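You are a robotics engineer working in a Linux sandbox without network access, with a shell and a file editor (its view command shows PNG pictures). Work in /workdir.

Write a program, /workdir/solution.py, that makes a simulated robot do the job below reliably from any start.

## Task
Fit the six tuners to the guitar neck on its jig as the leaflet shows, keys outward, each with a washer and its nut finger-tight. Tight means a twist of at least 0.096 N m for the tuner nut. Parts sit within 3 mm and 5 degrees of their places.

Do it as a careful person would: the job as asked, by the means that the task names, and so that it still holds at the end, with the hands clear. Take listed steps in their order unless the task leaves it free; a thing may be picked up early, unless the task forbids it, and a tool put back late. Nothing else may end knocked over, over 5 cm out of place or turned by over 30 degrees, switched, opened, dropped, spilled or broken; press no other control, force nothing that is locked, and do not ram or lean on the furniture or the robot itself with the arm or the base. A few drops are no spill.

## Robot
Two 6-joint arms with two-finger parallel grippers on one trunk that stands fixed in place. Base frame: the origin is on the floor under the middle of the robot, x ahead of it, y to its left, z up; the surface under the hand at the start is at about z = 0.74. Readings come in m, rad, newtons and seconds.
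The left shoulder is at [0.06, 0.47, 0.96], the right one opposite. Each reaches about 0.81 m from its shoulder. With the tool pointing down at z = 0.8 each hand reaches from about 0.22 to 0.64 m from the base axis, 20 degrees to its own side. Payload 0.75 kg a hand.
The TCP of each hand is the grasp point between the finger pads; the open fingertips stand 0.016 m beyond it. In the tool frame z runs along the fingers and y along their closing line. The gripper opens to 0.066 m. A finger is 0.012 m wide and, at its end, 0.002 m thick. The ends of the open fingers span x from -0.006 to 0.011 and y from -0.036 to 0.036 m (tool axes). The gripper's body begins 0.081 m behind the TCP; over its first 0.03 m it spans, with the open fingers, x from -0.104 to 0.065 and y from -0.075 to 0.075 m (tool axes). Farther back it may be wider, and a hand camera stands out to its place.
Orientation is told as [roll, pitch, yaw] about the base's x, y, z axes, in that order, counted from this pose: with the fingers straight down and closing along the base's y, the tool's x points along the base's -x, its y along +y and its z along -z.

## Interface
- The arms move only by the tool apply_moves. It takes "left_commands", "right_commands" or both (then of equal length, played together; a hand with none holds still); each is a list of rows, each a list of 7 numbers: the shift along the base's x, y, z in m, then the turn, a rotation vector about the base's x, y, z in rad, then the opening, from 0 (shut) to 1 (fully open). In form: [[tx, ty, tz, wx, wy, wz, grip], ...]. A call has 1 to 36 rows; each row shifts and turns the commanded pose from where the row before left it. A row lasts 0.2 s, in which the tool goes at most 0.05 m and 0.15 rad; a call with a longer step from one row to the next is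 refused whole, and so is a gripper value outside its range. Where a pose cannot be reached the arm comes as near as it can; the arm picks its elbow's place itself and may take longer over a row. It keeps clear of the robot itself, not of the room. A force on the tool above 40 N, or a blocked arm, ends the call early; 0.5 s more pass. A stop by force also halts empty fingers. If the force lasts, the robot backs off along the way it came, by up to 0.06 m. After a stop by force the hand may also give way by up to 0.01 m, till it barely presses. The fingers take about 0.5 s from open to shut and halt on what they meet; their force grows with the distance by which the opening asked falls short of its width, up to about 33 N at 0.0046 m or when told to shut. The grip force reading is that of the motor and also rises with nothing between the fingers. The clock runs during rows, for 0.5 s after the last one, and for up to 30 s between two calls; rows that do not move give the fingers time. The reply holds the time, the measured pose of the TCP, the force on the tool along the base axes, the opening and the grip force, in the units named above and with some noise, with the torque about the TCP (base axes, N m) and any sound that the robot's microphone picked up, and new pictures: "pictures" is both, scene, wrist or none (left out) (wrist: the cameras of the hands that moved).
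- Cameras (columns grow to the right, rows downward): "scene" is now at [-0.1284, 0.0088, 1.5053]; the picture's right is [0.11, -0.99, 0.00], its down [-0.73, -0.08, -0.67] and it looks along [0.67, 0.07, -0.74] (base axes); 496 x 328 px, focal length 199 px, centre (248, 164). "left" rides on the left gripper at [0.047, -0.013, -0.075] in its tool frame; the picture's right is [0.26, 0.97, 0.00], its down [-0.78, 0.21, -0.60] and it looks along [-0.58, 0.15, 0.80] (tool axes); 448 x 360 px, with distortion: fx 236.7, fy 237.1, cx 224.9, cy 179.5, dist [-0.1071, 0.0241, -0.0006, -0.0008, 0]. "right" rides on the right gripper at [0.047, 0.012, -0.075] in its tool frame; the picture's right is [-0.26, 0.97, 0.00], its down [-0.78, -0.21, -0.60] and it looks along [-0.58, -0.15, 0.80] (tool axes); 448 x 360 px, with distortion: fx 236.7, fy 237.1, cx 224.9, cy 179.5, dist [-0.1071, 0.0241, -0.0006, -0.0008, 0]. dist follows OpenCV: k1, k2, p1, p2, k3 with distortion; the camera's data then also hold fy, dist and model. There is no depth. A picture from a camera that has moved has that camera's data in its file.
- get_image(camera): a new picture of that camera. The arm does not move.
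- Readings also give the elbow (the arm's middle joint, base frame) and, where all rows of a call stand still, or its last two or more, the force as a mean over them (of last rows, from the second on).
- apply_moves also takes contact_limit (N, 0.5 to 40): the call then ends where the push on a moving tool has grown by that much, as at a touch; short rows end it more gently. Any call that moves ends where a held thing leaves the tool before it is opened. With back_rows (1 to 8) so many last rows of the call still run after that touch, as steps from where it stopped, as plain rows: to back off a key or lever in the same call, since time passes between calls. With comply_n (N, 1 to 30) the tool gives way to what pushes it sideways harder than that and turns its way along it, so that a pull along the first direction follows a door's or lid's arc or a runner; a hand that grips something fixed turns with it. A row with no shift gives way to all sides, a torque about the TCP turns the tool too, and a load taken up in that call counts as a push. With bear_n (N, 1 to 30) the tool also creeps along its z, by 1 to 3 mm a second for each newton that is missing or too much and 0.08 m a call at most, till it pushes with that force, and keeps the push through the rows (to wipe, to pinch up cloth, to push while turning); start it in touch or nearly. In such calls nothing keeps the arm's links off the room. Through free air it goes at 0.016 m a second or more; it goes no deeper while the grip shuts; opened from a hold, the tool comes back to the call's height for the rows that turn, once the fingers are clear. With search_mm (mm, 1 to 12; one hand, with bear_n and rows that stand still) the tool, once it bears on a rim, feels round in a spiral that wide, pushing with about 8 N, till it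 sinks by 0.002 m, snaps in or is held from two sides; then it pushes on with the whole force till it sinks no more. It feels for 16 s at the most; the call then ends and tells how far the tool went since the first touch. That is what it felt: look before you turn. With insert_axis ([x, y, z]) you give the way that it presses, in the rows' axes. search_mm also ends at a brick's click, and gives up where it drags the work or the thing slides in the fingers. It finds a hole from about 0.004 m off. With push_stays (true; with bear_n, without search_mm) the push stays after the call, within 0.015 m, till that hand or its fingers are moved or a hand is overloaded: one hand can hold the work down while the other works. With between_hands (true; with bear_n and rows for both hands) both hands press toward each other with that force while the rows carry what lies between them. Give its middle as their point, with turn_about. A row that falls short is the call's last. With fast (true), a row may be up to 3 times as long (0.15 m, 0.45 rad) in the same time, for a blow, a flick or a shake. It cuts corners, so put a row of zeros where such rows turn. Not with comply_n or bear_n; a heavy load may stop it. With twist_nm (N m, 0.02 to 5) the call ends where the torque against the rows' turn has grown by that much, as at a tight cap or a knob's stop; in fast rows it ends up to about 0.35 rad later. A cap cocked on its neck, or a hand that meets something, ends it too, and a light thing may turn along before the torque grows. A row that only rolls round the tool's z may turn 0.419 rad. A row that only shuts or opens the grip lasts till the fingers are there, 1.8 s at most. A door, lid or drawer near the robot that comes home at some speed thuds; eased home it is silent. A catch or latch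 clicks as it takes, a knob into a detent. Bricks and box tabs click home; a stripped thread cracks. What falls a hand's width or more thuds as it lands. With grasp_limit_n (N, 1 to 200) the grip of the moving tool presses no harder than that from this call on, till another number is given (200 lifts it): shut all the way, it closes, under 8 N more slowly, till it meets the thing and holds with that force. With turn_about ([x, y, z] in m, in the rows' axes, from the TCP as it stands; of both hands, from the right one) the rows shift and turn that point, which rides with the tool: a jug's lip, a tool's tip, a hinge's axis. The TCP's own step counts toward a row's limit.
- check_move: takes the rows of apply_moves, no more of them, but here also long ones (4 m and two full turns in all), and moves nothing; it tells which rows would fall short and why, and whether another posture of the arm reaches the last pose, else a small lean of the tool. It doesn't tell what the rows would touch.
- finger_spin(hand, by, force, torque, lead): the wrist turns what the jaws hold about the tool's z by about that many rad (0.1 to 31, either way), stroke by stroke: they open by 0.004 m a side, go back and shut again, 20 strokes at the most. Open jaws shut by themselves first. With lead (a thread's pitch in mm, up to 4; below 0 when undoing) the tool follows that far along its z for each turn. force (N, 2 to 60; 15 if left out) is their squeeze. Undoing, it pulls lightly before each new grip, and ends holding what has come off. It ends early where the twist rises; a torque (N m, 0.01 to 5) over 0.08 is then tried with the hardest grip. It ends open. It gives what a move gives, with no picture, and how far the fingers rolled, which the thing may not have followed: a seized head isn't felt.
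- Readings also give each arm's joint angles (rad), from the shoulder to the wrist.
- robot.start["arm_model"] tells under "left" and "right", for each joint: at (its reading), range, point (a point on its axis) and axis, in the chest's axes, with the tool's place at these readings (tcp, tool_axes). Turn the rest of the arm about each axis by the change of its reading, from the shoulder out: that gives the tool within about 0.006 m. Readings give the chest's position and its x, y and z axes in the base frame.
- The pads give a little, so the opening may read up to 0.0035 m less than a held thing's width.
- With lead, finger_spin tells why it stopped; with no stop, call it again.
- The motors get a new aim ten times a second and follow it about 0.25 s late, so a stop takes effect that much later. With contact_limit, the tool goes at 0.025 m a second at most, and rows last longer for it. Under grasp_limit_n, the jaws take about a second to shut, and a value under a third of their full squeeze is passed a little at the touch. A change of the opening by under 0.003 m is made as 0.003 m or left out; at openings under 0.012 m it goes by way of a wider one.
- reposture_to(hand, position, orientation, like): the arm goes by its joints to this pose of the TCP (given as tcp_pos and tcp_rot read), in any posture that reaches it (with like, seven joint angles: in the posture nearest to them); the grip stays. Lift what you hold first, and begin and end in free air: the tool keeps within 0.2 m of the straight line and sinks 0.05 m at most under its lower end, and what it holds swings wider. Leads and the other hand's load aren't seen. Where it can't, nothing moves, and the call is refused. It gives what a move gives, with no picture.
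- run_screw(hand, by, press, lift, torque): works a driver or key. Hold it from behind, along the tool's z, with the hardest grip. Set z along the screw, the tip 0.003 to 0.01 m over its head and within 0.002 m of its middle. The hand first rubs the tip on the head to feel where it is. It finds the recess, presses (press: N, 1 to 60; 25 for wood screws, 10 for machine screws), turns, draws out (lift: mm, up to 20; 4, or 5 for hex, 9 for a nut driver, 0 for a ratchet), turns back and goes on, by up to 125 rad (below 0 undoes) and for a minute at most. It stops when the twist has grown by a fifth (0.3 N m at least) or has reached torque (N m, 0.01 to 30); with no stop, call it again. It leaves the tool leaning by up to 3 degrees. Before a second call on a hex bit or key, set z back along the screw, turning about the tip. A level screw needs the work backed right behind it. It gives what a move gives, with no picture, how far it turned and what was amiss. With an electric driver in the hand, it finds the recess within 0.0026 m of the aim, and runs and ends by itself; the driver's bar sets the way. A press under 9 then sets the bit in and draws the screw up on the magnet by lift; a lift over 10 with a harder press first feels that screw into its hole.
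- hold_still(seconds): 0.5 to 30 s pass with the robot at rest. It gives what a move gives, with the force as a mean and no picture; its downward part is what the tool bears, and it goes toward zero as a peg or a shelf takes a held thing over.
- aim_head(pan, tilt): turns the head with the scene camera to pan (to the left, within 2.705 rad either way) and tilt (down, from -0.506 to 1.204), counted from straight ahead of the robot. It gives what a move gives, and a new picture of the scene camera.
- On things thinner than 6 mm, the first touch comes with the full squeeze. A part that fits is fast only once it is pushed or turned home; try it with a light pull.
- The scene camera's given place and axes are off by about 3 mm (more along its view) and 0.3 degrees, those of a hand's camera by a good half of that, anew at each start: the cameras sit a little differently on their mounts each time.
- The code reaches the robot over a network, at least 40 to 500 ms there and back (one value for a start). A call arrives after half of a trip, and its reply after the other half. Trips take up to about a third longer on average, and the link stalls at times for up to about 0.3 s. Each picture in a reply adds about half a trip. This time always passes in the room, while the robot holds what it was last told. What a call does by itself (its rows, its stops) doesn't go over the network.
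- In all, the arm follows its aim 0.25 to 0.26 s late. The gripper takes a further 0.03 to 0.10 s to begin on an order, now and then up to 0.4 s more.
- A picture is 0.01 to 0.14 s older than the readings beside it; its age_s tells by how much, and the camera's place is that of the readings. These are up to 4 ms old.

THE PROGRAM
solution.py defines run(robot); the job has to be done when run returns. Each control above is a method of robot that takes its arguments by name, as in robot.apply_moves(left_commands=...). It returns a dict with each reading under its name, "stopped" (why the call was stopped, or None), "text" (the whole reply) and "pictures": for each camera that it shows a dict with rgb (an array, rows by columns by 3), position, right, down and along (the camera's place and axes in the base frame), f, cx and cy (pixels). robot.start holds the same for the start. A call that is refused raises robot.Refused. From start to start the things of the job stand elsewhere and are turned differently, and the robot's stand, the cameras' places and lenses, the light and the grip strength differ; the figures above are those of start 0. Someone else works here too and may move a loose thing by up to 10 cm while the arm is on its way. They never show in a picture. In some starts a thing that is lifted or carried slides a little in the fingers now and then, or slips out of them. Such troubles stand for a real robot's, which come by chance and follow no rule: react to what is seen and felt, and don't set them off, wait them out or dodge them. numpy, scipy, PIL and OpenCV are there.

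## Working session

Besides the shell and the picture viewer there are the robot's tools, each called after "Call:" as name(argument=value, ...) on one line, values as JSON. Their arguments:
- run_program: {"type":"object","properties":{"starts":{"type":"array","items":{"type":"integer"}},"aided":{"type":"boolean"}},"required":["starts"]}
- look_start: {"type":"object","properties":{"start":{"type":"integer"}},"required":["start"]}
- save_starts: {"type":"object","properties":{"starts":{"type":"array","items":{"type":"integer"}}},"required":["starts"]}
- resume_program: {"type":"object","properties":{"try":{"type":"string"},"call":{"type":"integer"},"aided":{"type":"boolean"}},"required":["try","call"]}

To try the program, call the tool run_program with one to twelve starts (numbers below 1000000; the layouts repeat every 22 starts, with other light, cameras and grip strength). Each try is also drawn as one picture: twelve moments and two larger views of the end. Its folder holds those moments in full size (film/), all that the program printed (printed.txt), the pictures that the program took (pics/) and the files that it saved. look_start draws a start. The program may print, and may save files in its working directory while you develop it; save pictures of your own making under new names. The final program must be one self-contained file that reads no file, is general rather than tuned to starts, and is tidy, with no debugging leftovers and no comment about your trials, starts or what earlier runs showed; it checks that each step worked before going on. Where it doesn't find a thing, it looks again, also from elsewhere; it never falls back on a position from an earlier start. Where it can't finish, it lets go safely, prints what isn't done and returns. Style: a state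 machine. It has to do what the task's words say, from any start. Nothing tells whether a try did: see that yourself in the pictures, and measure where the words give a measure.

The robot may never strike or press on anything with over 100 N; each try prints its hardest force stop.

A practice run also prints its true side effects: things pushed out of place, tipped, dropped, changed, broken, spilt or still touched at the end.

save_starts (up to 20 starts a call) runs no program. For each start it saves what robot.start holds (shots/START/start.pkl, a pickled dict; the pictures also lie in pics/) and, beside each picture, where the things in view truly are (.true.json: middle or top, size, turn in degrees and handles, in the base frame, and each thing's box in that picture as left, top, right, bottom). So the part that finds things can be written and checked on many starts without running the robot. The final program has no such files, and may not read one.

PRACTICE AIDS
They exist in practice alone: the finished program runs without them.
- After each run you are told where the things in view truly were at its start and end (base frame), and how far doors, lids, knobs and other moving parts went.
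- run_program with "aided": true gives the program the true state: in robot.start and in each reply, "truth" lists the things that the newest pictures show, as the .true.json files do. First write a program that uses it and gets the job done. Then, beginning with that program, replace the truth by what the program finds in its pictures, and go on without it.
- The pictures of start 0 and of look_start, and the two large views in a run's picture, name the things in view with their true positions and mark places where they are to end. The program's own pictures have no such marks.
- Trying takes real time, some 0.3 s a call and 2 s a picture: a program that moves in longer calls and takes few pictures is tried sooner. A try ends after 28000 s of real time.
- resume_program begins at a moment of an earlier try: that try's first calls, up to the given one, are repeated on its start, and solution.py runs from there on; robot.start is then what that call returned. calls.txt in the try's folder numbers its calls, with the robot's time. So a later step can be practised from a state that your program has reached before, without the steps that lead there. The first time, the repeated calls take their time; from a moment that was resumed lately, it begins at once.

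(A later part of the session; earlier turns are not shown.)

```bash
cd /workdir/dev; cat src/71_tuners.py src/72_neck.py
```

```text
    # ------------------------------------------------------------ tuners into the pockets

    def efforts(self, part, grips, opening=None, least_gap=0.002):
        """For each hand and grip, how awkward it is at the part's pose; with an opening, also whether it is free."""
        poses = part @ grips
        margins = np.array([np.minimum(hand.margin(poses), hand.margin(raised(poses, 0.06))) for hand in self.hands])
        costs = np.where(margins > 0.01, 0.15 / (0.05 + np.abs(margins)), np.inf)
        if opening:
            shape, obstacles = Shape(opening), self.room.obstacles(apart_from=part)
            obstacles = obstacles[norm(obstacles - part[:3, 3], 1) < 0.26]
            for k in np.flatnonzero(np.isfinite(costs).any(0)):
                gap = shape.clearance(poses[k], obstacles)
                costs[:, k] += np.interp(gap - least_gap, [0, 0.004], [1, 0]) if gap > least_gap else np.inf
        return costs

    def free_places(self, part, gap):
        """Places on the bare table, amid the things that are known to stand on it, where this part could be set down."""
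        room = self.room
        known = np.array([T[:2, 3] for T in (room.plate, room.neck, room.neck_place, room.board, *room.loose_tuners)] + room.used_spots)
        faces = ConvexHull(known).equations
        obstacles = room.obstacles(apart_from=part)[::3, :2]
        spots = [*lattice(steps(0.24, 0.72, 0.03), steps(-0.5, 0.2, 0.03), [0])[:, :2], part[:2, 3]]
        return [p for p in spots if (faces[:, :2] @ p + faces[:, 2]).max() < 0.01 and norm(obstacles - p, 1).min() > gap]

    def farthest_seat(self, done):
        return max(set(range(6)) - set(done), key=lambda k: norm(self.room.seat(k)[:3, 3] - self.right.shoulder))

    def seating_costs(self):
        """How awkward each hand and grip is at the pocket; grips that failed there count as worse."""
        costs = self.efforts(self.room.seat(self.seat), TUNER_GRIPS, 0.024) + SEATING_COST
        for seat, hand, grip in self.failed_grips:
            if seat == self.seat:
                costs[self.hands.index(hand)] += [0.5 * (angle_between(G, grip) < 25 * DEG) for G in TUNER_GRIPS]
        return costs

    def detours(self, tuner, pick, seating):
        """Plans that set the tuner down where a grip that suits the pocket will do, or at least nearer to the arm."""
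        def by_way_of(spot, opening=None):
            there = self.efforts(spot, TUNER_GRIPS, opening)
            onward = min((there + CARRYING_COST + seating).min(), 20 + 30 * norm(spot[:3, 3] - self.right.shoulder))
            return pick + there, REGRIP_COST + onward + 2 * apart(spot, tuner), tuner, spot

        spots = [flat([*p, TABLE], yaw) for p in self.free_places(tuner, 0.05) for yaw in np.arange(0, 360, 30) * DEG + p.sum() * 50]
        rough = sorted(map(by_way_of, spots), key=lambda plan: plan[0].min() + plan[1])
        return [by_way_of(plan[3], 0.032) for plan in rough[:24:3]]

    def adopt(self, plans):
        """Take the best of the plans: (costs by hand and grip, further cost, the tuner, where to set it down if at all)."""
        costs, _, self.tuner, self.spot = min(plans, key=lambda plan: plan[0].min() + plan[1])
        if not np.isfinite(costs.min()):
            raise Trouble("no tuner can be reached")
        hand, grip = np.unravel_index(costs.argmin(), costs.shape)
        self.hand, self.grip = self.hands[hand], TUNER_GRIPS[grip]
        trace("plan", self.hand.name, self.tuner[:2, 3] * 1e3, "lean", TUNER_LEANS[grip], "az", TUNER_AZIMUTHS[grip], "cost", round(costs.min(), 2), "seat", self.seat, "spot", None if self.spot is None else self.spot[:2, 3] * 1e3)

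    def choose_tuner(self):
        """Choose a tuner and a grip that puts it into the next pocket, or else a place from which that can be done."""
        room = self.room
        if not room.loose_tuners:
            return self.search_tuners
        self.seat = self.farthest_seat(room.seated)
        seating = self.seating_costs()
        picks = [self.efforts(T, TUNER_GRIPS, 0.032) + CARRYING_COST for T in room.loose_tuners]
        plans = [(pick + seating, 0, T, None) for pick, T in zip(picks, room.loose_tuners)]
        if min(plan[0].min() for plan in plans) > seating.min() + REGRIP_COST:
            for pick, T in zip(picks, room.loose_tuners):
                plans += self.detours(T, pick, seating)
        self.adopt(plans)
        return self.pick_tuner

    def forget(self, tuner):
        self.room.used_spots.append(tuner[:2, 3])
        self.room.loose_tuners = [T for T in self.room.loose_tuners if apart(T, tuner) > 0.018]

    def pick_tuner(self):
        room, hand, planned = self.room, self.hand, self.tuner
        view = self.look_at(place(planned, [0.012, 0, 0.01]), 0.17, [hand], asides=(0, 22))
        self.forget(planned)
        self.note_tuners(view)
        tuner = min(room.loose_tuners, key=lambda T: apart(T, planned), default=None)
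        if tuner is None or apart(tuner, planned) > 0.012 or angle_between(tuner, planned) > 10 * DEG:
            trace("tuner not at its place")
            return self.search_tuners
        hand.grip = 0.03 / FULL_OPENING
        hand.travel(raised(tuner @ self.grip, 0.03))
        good_view = (tuner @ self.grip @ hand.mount)[2, 2] < -0.4
        if good_view:
            fit = Fit(hand.look(), whole_tuner_outline, tuner, spread(3, 0.3, 0.1, 5))
            trace("near", fit.count, round(fit.share, 2), (fit.pose[:3, 3] - tuner[:3, 3]) * 1e3)
            if fit.share < 0.45:
                return self.choose_tuner
            tuner = level(fit.pose, TABLE)
        self.forget(tuner)
        if not self.grip_tuner(tuner):
            return self.search_tuners
        if good_view:
            tuner = Fit(hand.look(), whole_tuner_outline, tuner, spread(2, 0.1, 0.5, 2), (4, 2.5, 1.5, 1.5)).pose
        self.hold("tuner", tuner, 0.003)
        self.tuner = level(tuner, TABLE)
        return self.seat_tuner if self.spot is None else self.set_tuner_down

    def grip_tuner(self, tuner):
        """Come down round the bush and shut the jaws; tells whether they hold it."""
        hand = self.hand
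        hand.go(tuner @ self.grip, 0.008)
        hand.settle(tuner @ self.grip, PINCH)
        hand.set_opening(0, grasp_limit_n=FULL_GRIP)
        if 0.0045 < hand.opening < 0.0105:
            return True
        trace("bad grip", hand.opening)
        self.let_go(hand, 0.03)
        return False

    def hold(self, cargo, part, least_opening):
        self.cargo, self.held, self.least_opening = cargo, inverse(self.hand.pose) @ part, least_opening

    def let_go(self, hand, opening, rise=0.03):
        if self.cargo:
            self.cargo, self.last_held = None, self.hand.pose[:2, 3]
        hand.set_opening(opening)
        hand.go(raised(hand.pose, rise), 0.01)

    def carry(self, goal, height):
        self.hand.travel(goal, height)
        self.check_grip()

    def check_grip(self):
        if self.hand.opening < self.least_opening:
            raise Lost("a part slipped out of the fingers")

    def set_tuner_down(self):
        hand = self.hand
        goal = self.spot @ inverse(self.held)
        self.carry(raised(goal, 0.016), CLEAR_LEVEL + 0.02)
        hand.settle(raised(goal, 0.013), self.held[:3, 3], across=3 * MM, height=3 * MM, angle=2 * DEG)
        hand.touch_down(goal, self.held[:3, 3], 0.003)
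        hand.ease()
        self.check_grip()
        self.room.loose_tuners.append(level(hand.pose @ self.held, TABLE))
        self.let_go(hand, 0.026)
        return self.choose_tuner

    def lower(self, goal, depth, most, step=1.5 * MM):
        """Take the held part down in small steps until it is at the depth over its goal; gives the height reached."""
        for _ in range(most):
            error = self.hand.error(goal, self.held[:3, 3])
            if -error[2] < depth:
                break
            self.hand.nudge(np.r_[0.7 * error[:2], -step], self.held[:3, 3])
        return -self.hand.error(goal, self.held[:3, 3])[2]

    def seat_tuner(self):
        """Tip the tuner towards the pocket's corner that is nearest to the shoulder, and line it up by a picture of both."""
        room, hand = self.room, self.hand
        rim = raised(room.seat(self.seat), POCKET_DEPTH)
        self.inward = unit((hand.shoulder - rim[:3, 3]) * [1, 1, 0])
        tipped = rim @ frame(rot(np.cross(UP, np.sign(self.inward @ rim[:3, :3])) * TIP_IN))
        hover = UP * 0.010 - self.inward * 0.013
        self.carry(moved(tipped @ inverse(self.held), hover), CLEAR_LEVEL + 0.02)
        for turn in range(5):
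            view = hand.look()
            if turn == 0:
                guesses = [hand.pose @ self.held @ flat((0, 0, 0), yaw * DEG) for yaw in (0, -8, 8)]
                fit = best_fit(view, whole_tuner_outline, guesses, spread(0.5, 0.2, 0.4, 2.5))
                trace("in hand", fit.count, round(fit.share, 2), (inverse(guesses[0]) @ fit.pose)[:3, 3] * 1e3, rotvec((inverse(guesses[0]) @ fit.pose)[:3, :3]) / DEG)
                if fit.share < 0.42:
                    return self.withdraw_tuner
                if fit.share > 0.55 and fit.count > 35:
                    self.held = inverse(hand.pose) @ fit.pose
            self.goal = self.see_plate(view) @ inverse(room.plate) @ tipped @ inverse(self.held)
            twist = rotvec(self.goal[:3, :3] @ hand.pose[:3, :3].T)
            if abs(twist[2]) < 0.7 * DEG and norm(twist[:2]) < 1.3 * DEG:
                break
            hand.go(moved(self.goal, hover))
            self.check_grip()
        return self.slide_tuner

    def see_plate(self, view):
        return Fit(view, plate_outline, self.room.plate, spread(1, 1, 0.1, 0.1), (4, 3, 2, 1.5)).pose

    def slide_tuner(self):
        """Dip the low corner into the pocket and draw it gently along the rim until both walls hold it."""
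        hand, foot, inward = self.hand, self.held[:3, 3], self.inward
        side, way = np.cross(UP, inward), inward - UP
        hand.settle(moved(self.goal, UP * 0.009 - inward * 0.013), foot, across=1.5 * MM, height=1.5 * MM, angle=np.pi)
        for _ in range(2):
            hand.nudge(way * 2 * MM + 0.7 * side * (side @ hand.error(self.goal, foot)), foot)
        offsets = []
        for sway, strength in ((0, 0.6), (0, 1), *[(1, 1), (-1, 1)] * 5):
            hand.press((inward * DRAG_FORCE - UP * DRAG_WEIGHT) * strength + side * sway * SWAY_FORCE, foot, way + side * sway)
            offsets.append(-hand.error(self.goal, foot))
            if offsets[-1] @ inward > 0.006 or abs(offsets[-1] @ side) > 0.014:
                return self.withdraw_tuner
            if len(offsets) > 3 and norm((offsets[-1] - offsets[-2])[:2]) < 1.3 * MM and offsets[-1] @ inward > -0.004:
                break
        return self.right_tuner

    def right_tuner(self):
        """Press the tuner down into the corner and set it upright there."""
        hand, foot = self.hand, self.held[:3, 3]
        hand.press(self.inward * 0.6 - UP * 1.5, foot, -UP)
        push = hand.give(foot) @ (self.inward * 0.5 - UP * 2.5)
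        upright = flat(place(hand.pose, foot), yaw_of(self.room.seat(self.seat))) @ inverse(self.held)
        hand.follow([moved(T, push) for T in between(hand.pose, upright, 0.0008)])
        depth = hand.error(self.goal, foot)[2]
        hand.follow([moved(upright, -hand.error(upright, foot))], since=moved(upright, push))
        self.check_grip()
        trace("sunk %.1f" % (depth * 1e3))
        if depth < 1.5 * MM:
            return self.withdraw_tuner
        self.let_go(hand, 0.024)
        return self.check_tuner

    def withdraw_tuner(self):
        """A tuner that didn't go in has turned in the fingers, so it is set down and gripped afresh."""
        self.hand.go(raised(self.hand.pose, 0.014), 0.005)
        self.failed_grips.append((self.seat, self.hand, self.grip))
        self.spot = self.tuner
        return self.set_tuner_down

    def seat_in(self, view, index):
        return self.see_plate(view) @ inverse(self.room.plate) @ self.room.seat(index)

    def check_tuner(self):
        """Look at the tuner aslant and from above."""
        room, hand = self.room, self.hand
        room.seated.append(self.seat)
        hand.set_opening(0.045)
        views = [hand.look(), self.look_at(place(room.seat(self.seat), UP * 0.02), 0.14, [hand])]
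        trace("truth", [(t['tilt'], t['foot_top_z']) for t in truths(self.robot, 'tuner') if apart(flat(t['centre']), room.seat(self.seat) @ flat([0.0145, 0, 0])) < 0.02])
        if all([sits_flat(view, self.seat_in(view, self.seat)) for view in views]):
            return self.next_step
        self.failed_grips.append((self.seat, hand, self.grip))
        return self.take_tuner_out

    def check_tuners(self):
        """Make sure that no tuner has been disturbed before the neck goes on."""
        view = self.look_at(self.room.plate[:3, 3], 0.18)
        for self.seat in range(6):
            if not sits_flat(view, self.seat_in(view, self.seat)):
                near = self.look_at(place(self.room.seat(self.seat), UP * 0.02), 0.14)
                if not sits_flat(near, self.seat_in(near, self.seat)):
                    return self.take_tuner_out
        return self.find_neck

    def take_tuner_out(self):
        """Grip a tuner that stands askew in its pocket, to set it down on the table."""
        room = self.room
        view = self.look_at(place(room.seat(self.seat), UP * 0.02), 0.14)
        seat = self.seat_in(view, self.seat)
        shift, likeness = find_post(view, seat, 0.011)
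        room.seated.remove(self.seat)
        trace("post", shift * 1e3, likeness)
        tuner = moved(seat, shift * 0.58 + UP * 0.002)
        self.adopt(self.detours(tuner, self.efforts(tuner, TUNER_GRIPS, 0.028) + 3 * CARRYING_COST, self.seating_costs()))
        hand = self.take(self.hand)
        hand.grip = 0.026 / FULL_OPENING
        hand.travel(raised(tuner @ self.grip, 0.03))
        if not self.grip_tuner(tuner):
            return self.search_tuners
        self.hold("tuner", tuner, 0.003)
        hand.go(raised(hand.pose, 0.014), 0.005)
        return self.set_tuner_down

    # ------------------------------------------------------------ the neck onto the posts

    def find_neck(self):
        self.sight_loose_neck()
        return self.pick_neck

    def track_neck(self, guess, reach=0.02):
        """The neck's pose as the right hand's camera sees it."""
        view = self.right.look()
        fit = best_fit(view, head_outline, [raised(guess, k * 0.004) for k in range(-6, 3)], spread(2, 3, 1.5, 1))
        if fit.share < 0.6:
            fit = max(fit, locate_neck(view, guess, reach, 9), key=lambda fit: fit.count)
        trace("  neck", round(fit.share, 2), (fit.pose[:3, 3] - self.room.plate[:3, 3] - UP * NECK_SEAT) * 1e3, rotvec(fit.pose[:3, :3] @ self.room.plate[:3, :3].T) / DEG, "vs guess", (fit.pose[:3, 3] - guess[:3, 3]) * 1e3, "op %.1f" % (self.left.opening * 1e3), self.left.reply["left_ft_force"])
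        if fit.share < 0.45:
            raise Trouble("the headstock is out of sight")
        return fit.pose

    def pick_neck(self):
        """The left hand takes the neck where it balances, while the right hand's camera watches the headstock."""
        room = self.room
        self.hand = hand = self.left
        self.goal = raised(room.plate, NECK_SEAT)
        hand.grip = NECK_OPENING / FULL_OPENING
        grips = [G for G in NECK_GRIPS
                 if hand.margin(np.array([raised(T, h) @ G for T in (room.neck, self.goal) for h in (0, 0.05)])).min() > 0.02]
        if not grips:
            raise Trouble("the neck is out of reach")
        hand.travel(raised(room.neck @ grips[0], 0.08))
        self.grip = next((G for G in grips if hand.allows(moved(room.neck @ G, [-0.003, 0, 0]))), grips[-1])
        trace("neck grip", [k for k, G in enumerate(NECK_GRIPS) if G is self.grip], (room.neck @ self.grip)[:3, 3] * 1e3)
        hand.travel(raised(room.neck @ self.grip, 0.035))
        neck = self.track_neck(room.neck)
        if apart(neck, room.neck) > 0.004 or angle_between(neck, room.neck) > 4 * DEG:
            return self.find_neck
        hand.settle(raised(room.neck @ self.grip, 0.028), across=1.5 * MM, height=3 * MM, angle=1.5 * DEG)
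        hand.go(room.neck @ self.grip, 0.008)
        hand.settle(room.neck @ self.grip, across=1.2 * MM, height=1.2 * MM, angle=1.5 * DEG, tries=6)
        hand.set_opening(0, grasp_limit_n=FULL_GRIP)
        if not 0.04 < hand.opening < 0.054:
            self.let_go(hand, NECK_OPENING, 0.06)
            return self.find_neck
        self.hold("neck", self.track_neck(room.neck), 0.03)
        return self.carry_neck

    def follow_neck(self):
        """See anew how the neck lies in the hand; gives its pose."""
        hand = self.left
        self.check_grip()
        neck = self.track_neck(hand.pose @ self.held)
        self.held = inverse(hand.pose) @ neck
        return neck

    def carry_neck(self):
        room, hand = self.room, self.left
        hand.go(raised(hand.pose, 0.012), 0.004)
        room.neck = self.follow_neck()
        lifted = raised(self.goal, 0.05)
        view = self.look_at(lifted[:3, 3] - UP * 0.02, 0.2, [self.right], alone=False)
        plate = Fit(view, plate_outline, room.plate, spread(1, 1, 0.2, 0.2), (4, 3, 2, 1.5))
        trace("plate", plate.share, (plate.pose[:3, 3] - room.plate[:3, 3]) * 1e3, rotvec(plate.pose[:3, :3]) / DEG)
        self.goal = raised(plate.pose, NECK_SEAT)
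        hand.go(level(room.neck, lifted[2, 3]) @ inverse(self.held), 0.01)
        hand.go(raised(self.goal, 0.05) @ inverse(self.held), 0.015)
        return self.align_neck

    def align_neck(self):
        """Bring the holes over the posts, and down to just over the bushes."""
        hand, neck = self.left, self.follow_neck()
        for _ in range(12):
            twist = np.abs(rotvec(neck[:3, :3] @ self.goal[:3, :3].T))
            if (twist < np.array([0.6, 1.2, 0.3]) * DEG).all():
                break
            hand.go(raised(self.goal, 0.041) @ inverse(self.held))
            neck = self.follow_neck()
        for height, across in ((0.037, 0.8), (0.031, 1.0), (0.026, 0.35)):
            hand.settle(raised(self.goal, height) @ inverse(self.held), self.held[:3, 3], across * MM, 1.2 * MM, np.pi, 16)
            self.follow_neck()
        return self.lower_neck

    def lower_neck(self):
        """Feel the holes onto the bushes and let the neck down."""
        hand, held = self.left, self.held
        for k in range(14):
            miss = self.goal[:3, 3] - (hand.pose @ self.held)[:3, 3]
            lag = hand.error(self.goal @ inverse(held), held[:3, 3])[2] - miss[2]
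            trace("lag %.1f" % (lag * 1e3))
            if -miss[2] < 0.019 or lag > 0.007:
                break
            stuck = lag > 0.0015
            dither = 0.7 * MM * stuck * np.array([np.cos(2.4 * k), np.sin(2.4 * k)])
            hand.nudge(np.r_[0.8 * miss[:2] + dither, -(0.6 if stuck else 1.5) * MM], held[:3, 3])
            self.follow_neck()
        if (hand.pose @ self.held)[2, 3] - self.goal[2, 3] > 0.019:
            hand.go(raised(hand.pose, 0.022), 0.005)
            return self.align_neck if self.visits["align_neck"] % 3 else self.set_neck_down
        hand.go(raised(hand.pose, (self.goal @ inverse(held))[2, 3] - 0.002 - hand.pose[2, 3]), 0.002)
        self.track_neck(self.goal)
        self.let_go(hand, NECK_OPENING + 0.002, 0.06)
        return self.check_neck

    def set_neck_down(self):
        """Put a neck that won't go on back on the table, so that the tuners can be looked over."""
        room, hand = self.room, self.left
        neck = hand.pose @ self.held
        hand.go(level(neck, self.goal[2, 3] + 0.05) @ inverse(self.held), 0.005)
        hand.go(level(room.neck_place, self.goal[2, 3] + 0.05) @ inverse(self.held), 0.015)
        hand.go(raised(room.neck_place, 0.014) @ inverse(self.held), 0.008)
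        hand.touch_down(room.neck_place @ self.grip, PAD, 0.002)
        room.neck = room.neck_place
        self.let_go(hand, NECK_OPENING + 0.002, 0.06)
        return self.check_tuners

    def check_neck(self):
        room = self.room
        room.neck = self.track_neck(raised(self.goal, 0.016))
        trace(truths(self.robot, "guitar neck"), [(t['tilt'], t['foot_top_z']) for t in truths(self.robot, 'tuner')])
        if norm(room.neck[:3, 3] - self.goal[:3, 3]) > 2.5 * MM:
            return self.pick_neck
        room.neck, room.neck_on = raised(room.plate, NECK_SEAT), True
        return self.next_step
```

```bash
cd /workdir/dev; cat src/74_rings.py src/76_nuts.py src/80_recover.py src/90_run.py
```

```text
    # ------------------------------------------------------------ washers and nuts from the board to the posts

    def picking_costs(self, ring):
        """By hand, lean and azimuth. An arm wavers most along its length, so the jaws should close across that."""
        grips = ring.grips.reshape(-1, 4, 4)
        costs = self.efforts(ring.pose, grips, ring.kind.opening, 0.001)
        costs += [0.8 * np.abs((ring.pose @ grips)[:, :3, 1] @ unit(ring.pose[:3, 3] - hand.shoulder)) for hand in self.hands]
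        return costs.reshape(2, len(RING_LEANS), -1) + (np.where(RING_LEANS < 0, 4.8, 2.4) * RING_LEANS ** 2)[:, None]

    def placing_costs(self, index):
        """By hand, lean and yaw."""
        grips = np.array([tips_at(np.zeros(3), yaw, lean) for lean in RING_LEANS for yaw in POST_YAWS])
        place_at = flat(place(self.room.seat(index), UP * LOWEST_TIPS))
        return self.efforts(place_at, grips, self.kind.opening - 0.004).reshape(2, len(RING_LEANS), -1)

    def choose_ring(self):
        """Share the washers, or later the nuts, out among the posts, and take the easiest pair.

        Hand and lean have to suit both places; the ring may turn about its axis on the way.
        """
        room = self.room
        self.kind = WASHER if len(room.washers) < 6 else NUT
        seats = [k for k in range(6) if k not in (room.washers if self.kind is WASHER else room.nuts)]
        rings = [ring for ring in room.rings if ring.kind is self.kind]
        if not rings:
            return self.search_ring
        if any(ring.peg is not None for ring in rings):
            self.sight_board()
        picks, drops = [self.picking_costs(ring) for ring in rings], [self.placing_costs(k) for k in seats]
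        totals = np.array([[pick.min(2) + drop.min(2) for drop in drops] for pick in picks])
        costs = np.minimum(totals.min((2, 3)), RELAY_COST)
        i, j = min(zip(*linear_sum_assignment(costs)), key=lambda pair: costs[pair] + 3 * rings[pair[0]].misses)
        self.ring, self.seat, self.spot = rings[i], seats[j], None
        if costs[i, j] == RELAY_COST:
            return self.plan_relay(picks[i], drops[j])
        return self.adopt_ring(picks[i], drops[j])

    def adopt_ring(self, pick, drop):
        totals = pick.min(2) + drop.min(2)
        if not np.isfinite(totals.min()):
            raise Trouble(f"no hand can bring a {self.kind.name} to its post")
        hand, lean = np.unravel_index(totals.argmin(), totals.shape)
        self.hand, self.lean, self.yaw = self.hands[hand], RING_LEANS[lean], POST_YAWS[drop[hand, lean].argmin()]
        self.grip = self.ring.grips[lean, pick[hand, lean].argmin() % self.ring.grips.shape[1]]
        trace("plan", self.kind.name, self.seat, self.hand.name, self.ring.pose[:2, 3] * 1e3, "lean", round(self.lean / DEG), "yaws", round(heading(self.ring.pose @ self.grip) / DEG), round(self.yaw / DEG), "cost %.2f" % totals.min(), "peg" if self.ring.peg is not None else "flat", "" if self.spot is None else self.spot[:2, 3] * 1e3)
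        return self.pick_ring

    def plan_relay(self, pick, drop):
        """Find a place on the table where a ring can be gripped anew, or by the other hand."""
        grips = np.array([tips_at(np.zeros(3), yaw, lean) for lean in RING_LEANS for yaw in POST_YAWS])

        def costs_at(spot, opening=None):
            costs = self.efforts(raised(spot, HOVER), grips, opening).reshape(drop.shape) + 4 * RING_LEANS[:, None] ** 2
            return (pick.min(2) + costs.min(2)).min() + (drop.min(2) + costs.min(2)).min(), spot, costs

        rough = sorted((costs_at(flat([*p, TABLE])) for p in self.free_places(self.ring.pose, 0.04)), key=lambda plan: plan[0])
        _, self.spot, costs = min((costs_at(plan[1], self.kind.opening) for plan in rough[:8]), key=lambda plan: plan[0])
        return self.adopt_ring(pick, costs)

    def pick_ring(self):
        kind, ring, hand = self.kind, self.ring, self.take(self.hand)
        hand.grip = kind.opening / FULL_OPENING
        hand.travel(raised(ring.pose @ self.grip, 0.018))
        pose = ring.locate(hand.look())
        if pose is None:
            return self.put_ring_off
        goal = pose @ self.grip
        hand.settle(raised(goal, 0.014), PAD, across=1.5 * MM, height=4 * MM, angle=1.5 * DEG, tries=4)
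        n = self.robot.n
        if ring.peg is None:
            hand.set_opening(kind.width + 0.007)
            hand.kneel(goal, HOVER)
        else:
            hand.straddle(goal, kind.width)
        hand.set_opening(kind.shut, grasp_limit_n=kind.squeeze)
        trace("  shut", self.robot.n - n, hand.error(goal, PAD) @ rot_z(heading(hand.pose)) * 1e3, "op %.1f" % (hand.opening * 1e3), truth_near(self.robot, kind, pose))
        if not kind.pinch + 0.0004 < hand.opening < kind.width + 0.0005:
            self.let_go(hand, kind.opening, 0.02)
            return self.put_ring_off
        self.room.rings.remove(ring)
        self.hold("ring", pose, kind.pinch)
        self.held[1, 3] = 0
        hand.settle(raised(hand.pose, 0.009), PAD, across=1.2 * MM, height=3 * MM, angle=np.pi, tries=5)
        trace("  lifted", (hand.pose @ self.held - pose)[:3, 3] * 1e3, "op %.1f" % (hand.opening * 1e3), truth_near(self.robot, kind, pose), [t['centre'][2] for t in truths(self.robot, 'peg board')])
        return self.place_ring if self.spot is None else self.set_ring_down

    def put_ring_off(self):
        """Leave a ring on a peg for later; after three misses, or off its peg, it has to be found anew."""
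        self.ring.misses += 1
        if self.ring.peg is not None and self.ring.misses < 3:
            return self.choose_ring
        self.room.rings.remove(self.ring)
        self.last_held = self.ring.pose[:2, 3]
        return self.search_ring

    def ring_at(self, point):
        """The tool pose that puts the middle of the held ring's underside at the point."""
        return tool_at(point + UP * self.kind.thickness, attitude(self.yaw, self.lean), self.held[:3, 3])

    def withdraw_ring(self):
        """Find a place on the table for a ring that has to be gripped afresh."""
        hand, drop = self.hand, self.placing_costs(self.seat)
        hand.go(raised(hand.pose, 0.02), 0.005)
        pick = np.full(drop.shape, np.inf)
        pick[self.hands.index(hand), RING_LEANS == self.lean] = 0
        self.plan_relay(pick, drop)
        return self.set_ring_down

    def set_ring_down(self):
        hand, goal = self.hand, self.ring_at(self.spot[:3, 3])
        self.carry(raised(goal, 0.018), CLEAR_LEVEL)
        hand.touch_down(goal, PAD, 0.002)
        hand.ease()
        self.check_grip()
        self.room.rings.append(Ring(self.kind, pose=level(hand.pose @ self.held, TABLE + self.kind.thickness)))
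        self.let_go(hand, self.kind.opening)
        return self.choose_ring

    def see_posts(self, view, seat):
        """The foot of a post where this picture has it."""
        fit = Fit(view, posts_outline, self.room.plate, spread(1, 0.4, 0.1, 0.3), (4, 3, 2, 1.5, 1.5))
        trace("  posts", fit.count, round(fit.share, 2), (place(fit.pose, SEATS[seat]) - place(self.room.plate, SEATS[seat])) * 1e3)
        return place(fit.pose, SEATS[seat] - UP * POCKET_DEPTH)

    def see_held_ring(self):
        """See how the ring lies in the fingers, and where the post is."""
        kind, hand = self.kind, self.hand
        view, guess = hand.look(), hand.pose @ self.held
        fit = kind.locate(view, guess, 1.6 * MM)
        if fit.share < 0.5:
            fit = best_fit(view, kind.outline, [T for z in (-4, -2, 0, 2) for T in around(raised(guess, z * MM), 4.6 * MM)], spread(2, 2, 10, 5))
        trace("in hand", fit.count, round(fit.share, 2), place(inverse(hand.pose), fit.pose[:3, 3]) * 1e3 - self.held[:3, 3] * 1e3, rotvec(fit.pose[:3, :3] @ guess[:3, :3].T) / DEG, truth_near(self.robot, kind, guess))
        if fit.share > 0.5:
            self.held = inverse(hand.pose) @ fit.pose
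        view.hide(place(hand.pose @ self.held, kind.body), 1)
        self.foot = self.see_posts(view, self.seat)

    def place_ring(self):
        """Line the ring up over its post, by pictures that show both, and let it down onto the bush."""
        kind, hand = self.kind, self.hand
        self.foot = self.room.seat(self.seat)[:3, 3]
        self.carry(self.ring_at(self.foot + UP * (POST_TOP + 0.012)), CLEAR_LEVEL)
        hand.settle(self.ring_at(self.foot + UP * (POST_TOP + 0.008)), self.held[:3, 3], 3 * MM, 2.5 * MM, 1.5 * DEG)
        for height, across in ((POST_TOP + 0.003, 0.6), (BUSH_TOP + 0.003, 0.35 if kind is NUT else 0.6)):
            self.see_held_ring()
            ok = hand.settle(self.ring_at(self.foot + UP * height), self.held[:3, 3], across * MM, 1.2 * MM, np.pi, 25)
            trace("  settled", ok, hand.error(self.ring_at(self.foot + UP * height), self.held[:3, 3]) * 1e3)
            self.check_grip()
        if kind is WASHER:
            self.let_go(hand, kind.opening - 0.004, 0.01)
            return self.press_washer
        height = self.lower(self.ring_at(self.foot + UP * (LOOSE_NUT_TOP - NUT_THICKNESS)), 0.5 * MM, 5, 1.2 * MM)
        trace("  down to %.1f" % (height * 1e3), "op %.1f" % (hand.opening * 1e3))
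        self.let_go(hand, kind.opening - 0.004, 0.02)
        self.room.nuts.append(self.seat)
        self.phase, self.nut_top = self.yaw, LOOSE_NUT_TOP
        return self.plan_strokes

    def press_washer(self):
        """A washer may jam askew on the bush, so the fingertips press it down on either side of that."""
        hand, goal = self.hand, tips_on(self.foot + UP * WASHER_TOP, self.yaw, self.lean)
        trace("before", truth_near(self.robot, WASHER, flat(self.foot)))
        hand.set_opening(0.0125)
        hand.settle(raised(goal, 0.010), PAD, across=0.6 * MM, height=1.5 * MM, angle=np.pi)
        self.pressed = hand.touch_down(goal, PAD, 0.001) < 0.002
        hand.lead(UP * 0.02, PAD, UP)
        hand.set_opening(0.045)
        return self.check_washer

    def check_washer(self):
        view = self.hand.look()
        self.foot = self.see_posts(view, self.seat)
        trace("after", self.pressed, truth_near(self.robot, WASHER, flat(self.foot)))
        if not has_washer(view, self.foot):
            return self.search_ring
        if not self.pressed:
            return self.press_washer
        self.room.washers.append(self.seat)
        return self.next_step

    def search_ring(self):
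        """Look for a ring that fell: first on its post, then where it was last held, then all over the table."""
        room, kind = self.room, self.kind
        view = self.look_at(place(room.seat(self.seat), UP * WASHER_TOP), 0.15)
        self.foot = self.see_posts(view, self.seat)
        if kind is WASHER and self.seat not in room.washers and has_washer(view, self.foot):
            self.adopt_ring(*[self.placing_costs(self.seat)] * 2)
            self.take(self.hand).travel(tips_on(self.foot + UP * (POST_TOP + 0.01), self.yaw, self.lean))
            return self.press_washer
        if kind is NUT and self.seat not in room.nuts and find_nut(view, self.foot, 0).share > 0.55:
            room.nuts.append(self.seat)
            self.phase, self.nut_top = 0, LOOSE_NUT_TOP
            return self.plan_strokes
        for spot in [self.last_held, room.plate[:2, 3], room.board[:2, 3], *SURVEY_SPOTS]:
            if self.note_ring(self.look_at(np.array([*spot, TABLE]), 0.19)):
                return self.choose_ring
        raise Trouble(f"a {kind.name} is lost")

    def note_ring(self, view):
        """Add a ring that lies flat somewhere in the picture to the list; tells whether there was one."""
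        room, kind = self.room, self.kind
        for z in (TABLE, BOARD_TOP, room.neck[2, 3]):
            for T in spot_rings(view, kind, flat(view.at_height([view.centre], z + kind.thickness)[0]), 0.15):
                if abs(room.ground(T) - z) > 0.003:
                    continue
                if kind is NUT:
                    guesses = [S @ flat((0, 0, 0), yaw * DEG) for S in around(T, 1.6 * MM) for yaw in (0, 20, 40)]
                    fit = best_fit(view, nut_outline, guesses, spread(2, 0.5, 1, 8))
                    trace("loose nut", round(fit.share, 2), T[:3, 3] * 1e3)
                    if fit.share < 0.7:
                        continue
                    T = level(fit.pose, T[2, 3])
                trace("found", kind.name, T[:3, 3] * 1e3)
                room.rings.append(Ring(kind, pose=T))
                return True
        return False

    # ------------------------------------------------------------ turning a nut down

    def plan_strokes(self):
        """Choose the hand and lean that give long strokes well within the arm's range."""
        seat = self.room.seat(self.seat)
        shape, obstacles = Shape(STROKE_OPENING), self.room.obstacles(apart_from=seat)
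        yaws = np.arange(0, 360, 5) * DEG
        plans = []
        for lean in np.array([0, -8, -15, -22, -28, -34, -39, -43, -47]) * DEG:
            poses = np.array([tips_at(place(seat, UP * LOWEST_TIPS), yaw, lean) for yaw in yaws])
            free = np.array([shape.clearance(T, obstacles) > 0.002 for T in poses])
            for hand in self.hands:
                margins = np.where(free, np.minimum(hand.margin(poses), hand.margin(raised(poses, 0.025))), -1)
                for flats in range(1, 6):
                    worst = np.min([np.roll(margins, -k) for k in range(12 * flats + 3)], axis=0)
                    if worst.max() > 0.01:
                        cost = 1 / flats + lean ** 2 + 0.05 / (0.03 + worst.max())
                        plans.append((cost, hand, lean, yaws[worst.argmax()], flats * FLAT + 10 * DEG))
        if not plans:
            raise Trouble("no hand can turn a nut")
        cost, self.hand, self.lean, self.yaw, self.span = min(plans, key=lambda plan: plan[0])
        trace("strokes", self.hand.name, "lean", self.lean / DEG, "from", self.yaw / DEG, "span", self.span / DEG, "cost %.2f" % cost)
        self.foot, self.resisted = seat[:3, 3], 0
        hand = self.take(self.hand)
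        hand.grip = 0.045 / FULL_OPENING
        hand.travel(self.stroke_pose(self.stroke_start(), 0.016))
        return self.check_nut

    def stroke_start(self):
        """The first yaw of the range at which the pads meet two flats."""
        return self.yaw + self.span - (self.yaw + self.span - self.phase) % FLAT

    def stroke_pose(self, yaw, lift=0.0):
        return tips_at(self.foot + UP * (max(self.nut_top - 0.0062, LOWEST_TIPS) + lift), yaw, self.lean)

    def arc(self, start, end, lifts, step=7.6 * DEG):
        count = int(abs(end - start) / step) + 1
        return [self.stroke_pose(start + (end - start) * k, np.interp(k, np.linspace(0, 1, len(lifts)), lifts))
                for k in np.arange(1, count + 1) / count]

    def check_nut(self):
        """See how far down its thread the nut is, and where its flats are."""
        room, hand = self.room, self.hand
        view = hand.look()
        self.foot = self.see_posts(view, self.seat)
        fit = find_nut(view, self.foot, self.phase + FLAT / 2)
        trace("nut", fit.count, round(fit.share, 2), (fit.pose[:3, 3] - self.foot) * 1e3, round(wrap(yaw_of(fit.pose) - self.phase - FLAT / 2, FLAT) / DEG), "expected %.1f" % (self.nut_top * 1e3), [(t['centre'], t['tilt']) for t in truths(self.robot, 'tuner nut') if norm(t['centre'][:2] - self.foot[:2]) < 0.02])
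        if fit.share < 0.45:
            room.nuts.remove(self.seat)
            self.last_held = self.foot[:2]
            return self.search_ring
        top, phase = fit.pose[2, 3] - self.foot[2], yaw_of(fit.pose) - FLAT / 2
        self.nut_top = min(top, LOOSE_NUT_TOP) if top > self.nut_top + 3.2 * MM else max(self.nut_top, TIGHT_NUT_TOP)
        is_down = self.nut_top < TIGHT_NUT_TOP + 0.7 * MM
        if self.resisted > (1 if is_down else 4) and abs(wrap(phase - self.seen_phase, FLAT)) < 12 * DEG:
            room.tight.append(self.seat)
            return self.next_step
        self.phase = self.seen_phase = phase
        hand.grip = STROKE_OPENING / FULL_OPENING
        hand.follow(self.arc(self.hand_yaw(), self.stroke_start(), [0.016, 0.006]))
        return self.grip_nut

    def hand_yaw(self):
        middle = self.yaw + self.span / 2
        return middle + wrap(heading(self.hand.pose) - middle)

    def grip_nut(self):
        """Shut gently on two flats, so that a fingertip that is too low does the washer no harm."""
        hand, goal = self.hand, self.stroke_pose(self.stroke_start())
        n = self.robot.n
        ok = hand.settle(goal, PAD, across=1.3 * MM, height=0.7 * MM if self.nut_top < 0.0375 else 1.5 * MM, angle=4 * DEG)
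        self.anchor = hand.pose
        hand.set_opening(0, grasp_limit_n=8)
        trace("top %.2f" % (self.nut_top * 1e3), "yaw %.0f" % (self.hand_yaw() / DEG), ok, self.robot.n - n, hand.error(goal, PAD) * 1e3, "op %.1f" % (hand.opening * 1e3))
        if abs(hand.opening - NUT_WIDTH) < 0.001:
            return self.turn_nut
        return self.leave_nut

    def turn_nut(self):
        """One clockwise stroke, bit by bit where the thread nears its end.

        Once the nut has resisted, a short, slow and harder stroke follows, which it must resist as well.
        """
        hand, start, trial = self.hand, self.stroke_start(), self.resisted > 0
        end = max(self.yaw, start - 28 * DEG) if trial else self.yaw
        press = -np.interp(self.nut_top, [0.036, 0.039], [0, 0.002])
        path = [self.anchor] + self.arc(start, end, [press, press, press, 0], (2.5 if trial else 7.6) * DEG)
        free_turns = (self.nut_top - TIGHT_NUT_TOP) / THREAD_PITCH - 0.6
        count = 6 if trial else max(int(free_turns * 360 / 7.6), 4)
        resisted = False
        while len(path) > 1 and not resisted:
            try:
                stopped = hand.follow(path[1:count + 1], since=path[0], twist_nm=TIGHT_TWIST if trial else SNUG_TWIST,
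                                      grasp_limit_n=STROKE_GRIP)["stopped"]
            except Lost:
                stopped = True
            path, count = path[min(count, len(path) - 1):], 6 if trial else 4
            resisted = stopped or hand.opening > PRISED_OPENING or apart(hand.pose, path[0]) > 0.006
        self.phase = self.hand_yaw()
        self.nut_top -= (start - self.phase) / (2 * np.pi) * THREAD_PITCH
        trace("     turned %.0f" % ((start - self.phase) / DEG), hand.error(path[0], PAD) * 1e3, "op %.1f" % (hand.opening * 1e3), hand.reply[hand.name + "_moment"][2], [(t['centre'][2], t['yaw']) for t in truths(self.robot, 'tuner nut') if norm(t['centre'][:2] - self.foot[:2]) < 0.02], "RESISTED" if resisted else "", "trial" if trial else "")
        self.resisted = self.resisted + 1 if resisted else 0
        if resisted or self.nut_top < TIGHT_NUT_TOP - 1.5 * THREAD_PITCH:
            return self.leave_nut
        hand.set_opening(STROKE_OPENING)
        hand.follow(self.arc(self.phase, self.stroke_start(), [0.003, 0.003, 0.001]), since=path[0])
        return self.grip_nut

    def leave_nut(self):
        hand = self.hand
        hand.set_opening(STROKE_OPENING)
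        hand.go(self.stroke_pose(self.hand_yaw(), 0.016), 0.008)
        hand.set_opening(0.045)
        return self.check_nut

    # ------------------------------------------------------------ when a step fails

    def set_cargo_down(self):
        return {"tuner": self.withdraw_tuner, "neck": self.set_neck_down, "ring": self.withdraw_ring}[self.cargo]

    def still_held(self):
        return self.cargo and not isinstance(self.trouble, Lost) and self.hand.opening > self.least_opening

    def free_hands(self):
        for hand in self.hands:
            if hand.pose[2, 3] < CLEAR_LEVEL + 0.02 or self.cargo:
                self.let_go(hand, max(hand.opening + 0.012, 0.03), 0.04)

    def recover(self):
        """Set down what is still held; or else get the hands clear and look for what fell."""
        cargo = self.cargo
        if self.still_held() and not self.failed_state.endswith("_down"):
            return self.set_cargo_down
        if cargo == "neck":
            self.room.neck = self.hand.pose @ self.held
        self.free_hands()
        return {"tuner": self.search_tuners, "neck": self.find_neck, "ring": self.search_ring}.get(cargo, self.next_step)

    def give_up(self):
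        room = self.room
        print(f"Not finished: {self.trouble}. Still to be done: {6 - len(room.seated)} tuners into their pockets, "
              f"{'' if room.neck_on else 'the neck onto them, '}{6 - len(room.washers)} washers, {6 - len(room.tight)} nuts.")
        state = self.set_cargo_down
        while self.still_held() and state != self.recover:
            state = self.step(state)
        self.free_hands()
        return self.finish


def run(robot):
    job = Job(robot)
    state = job.find_things
    while state:
        state = job.step(state)
```

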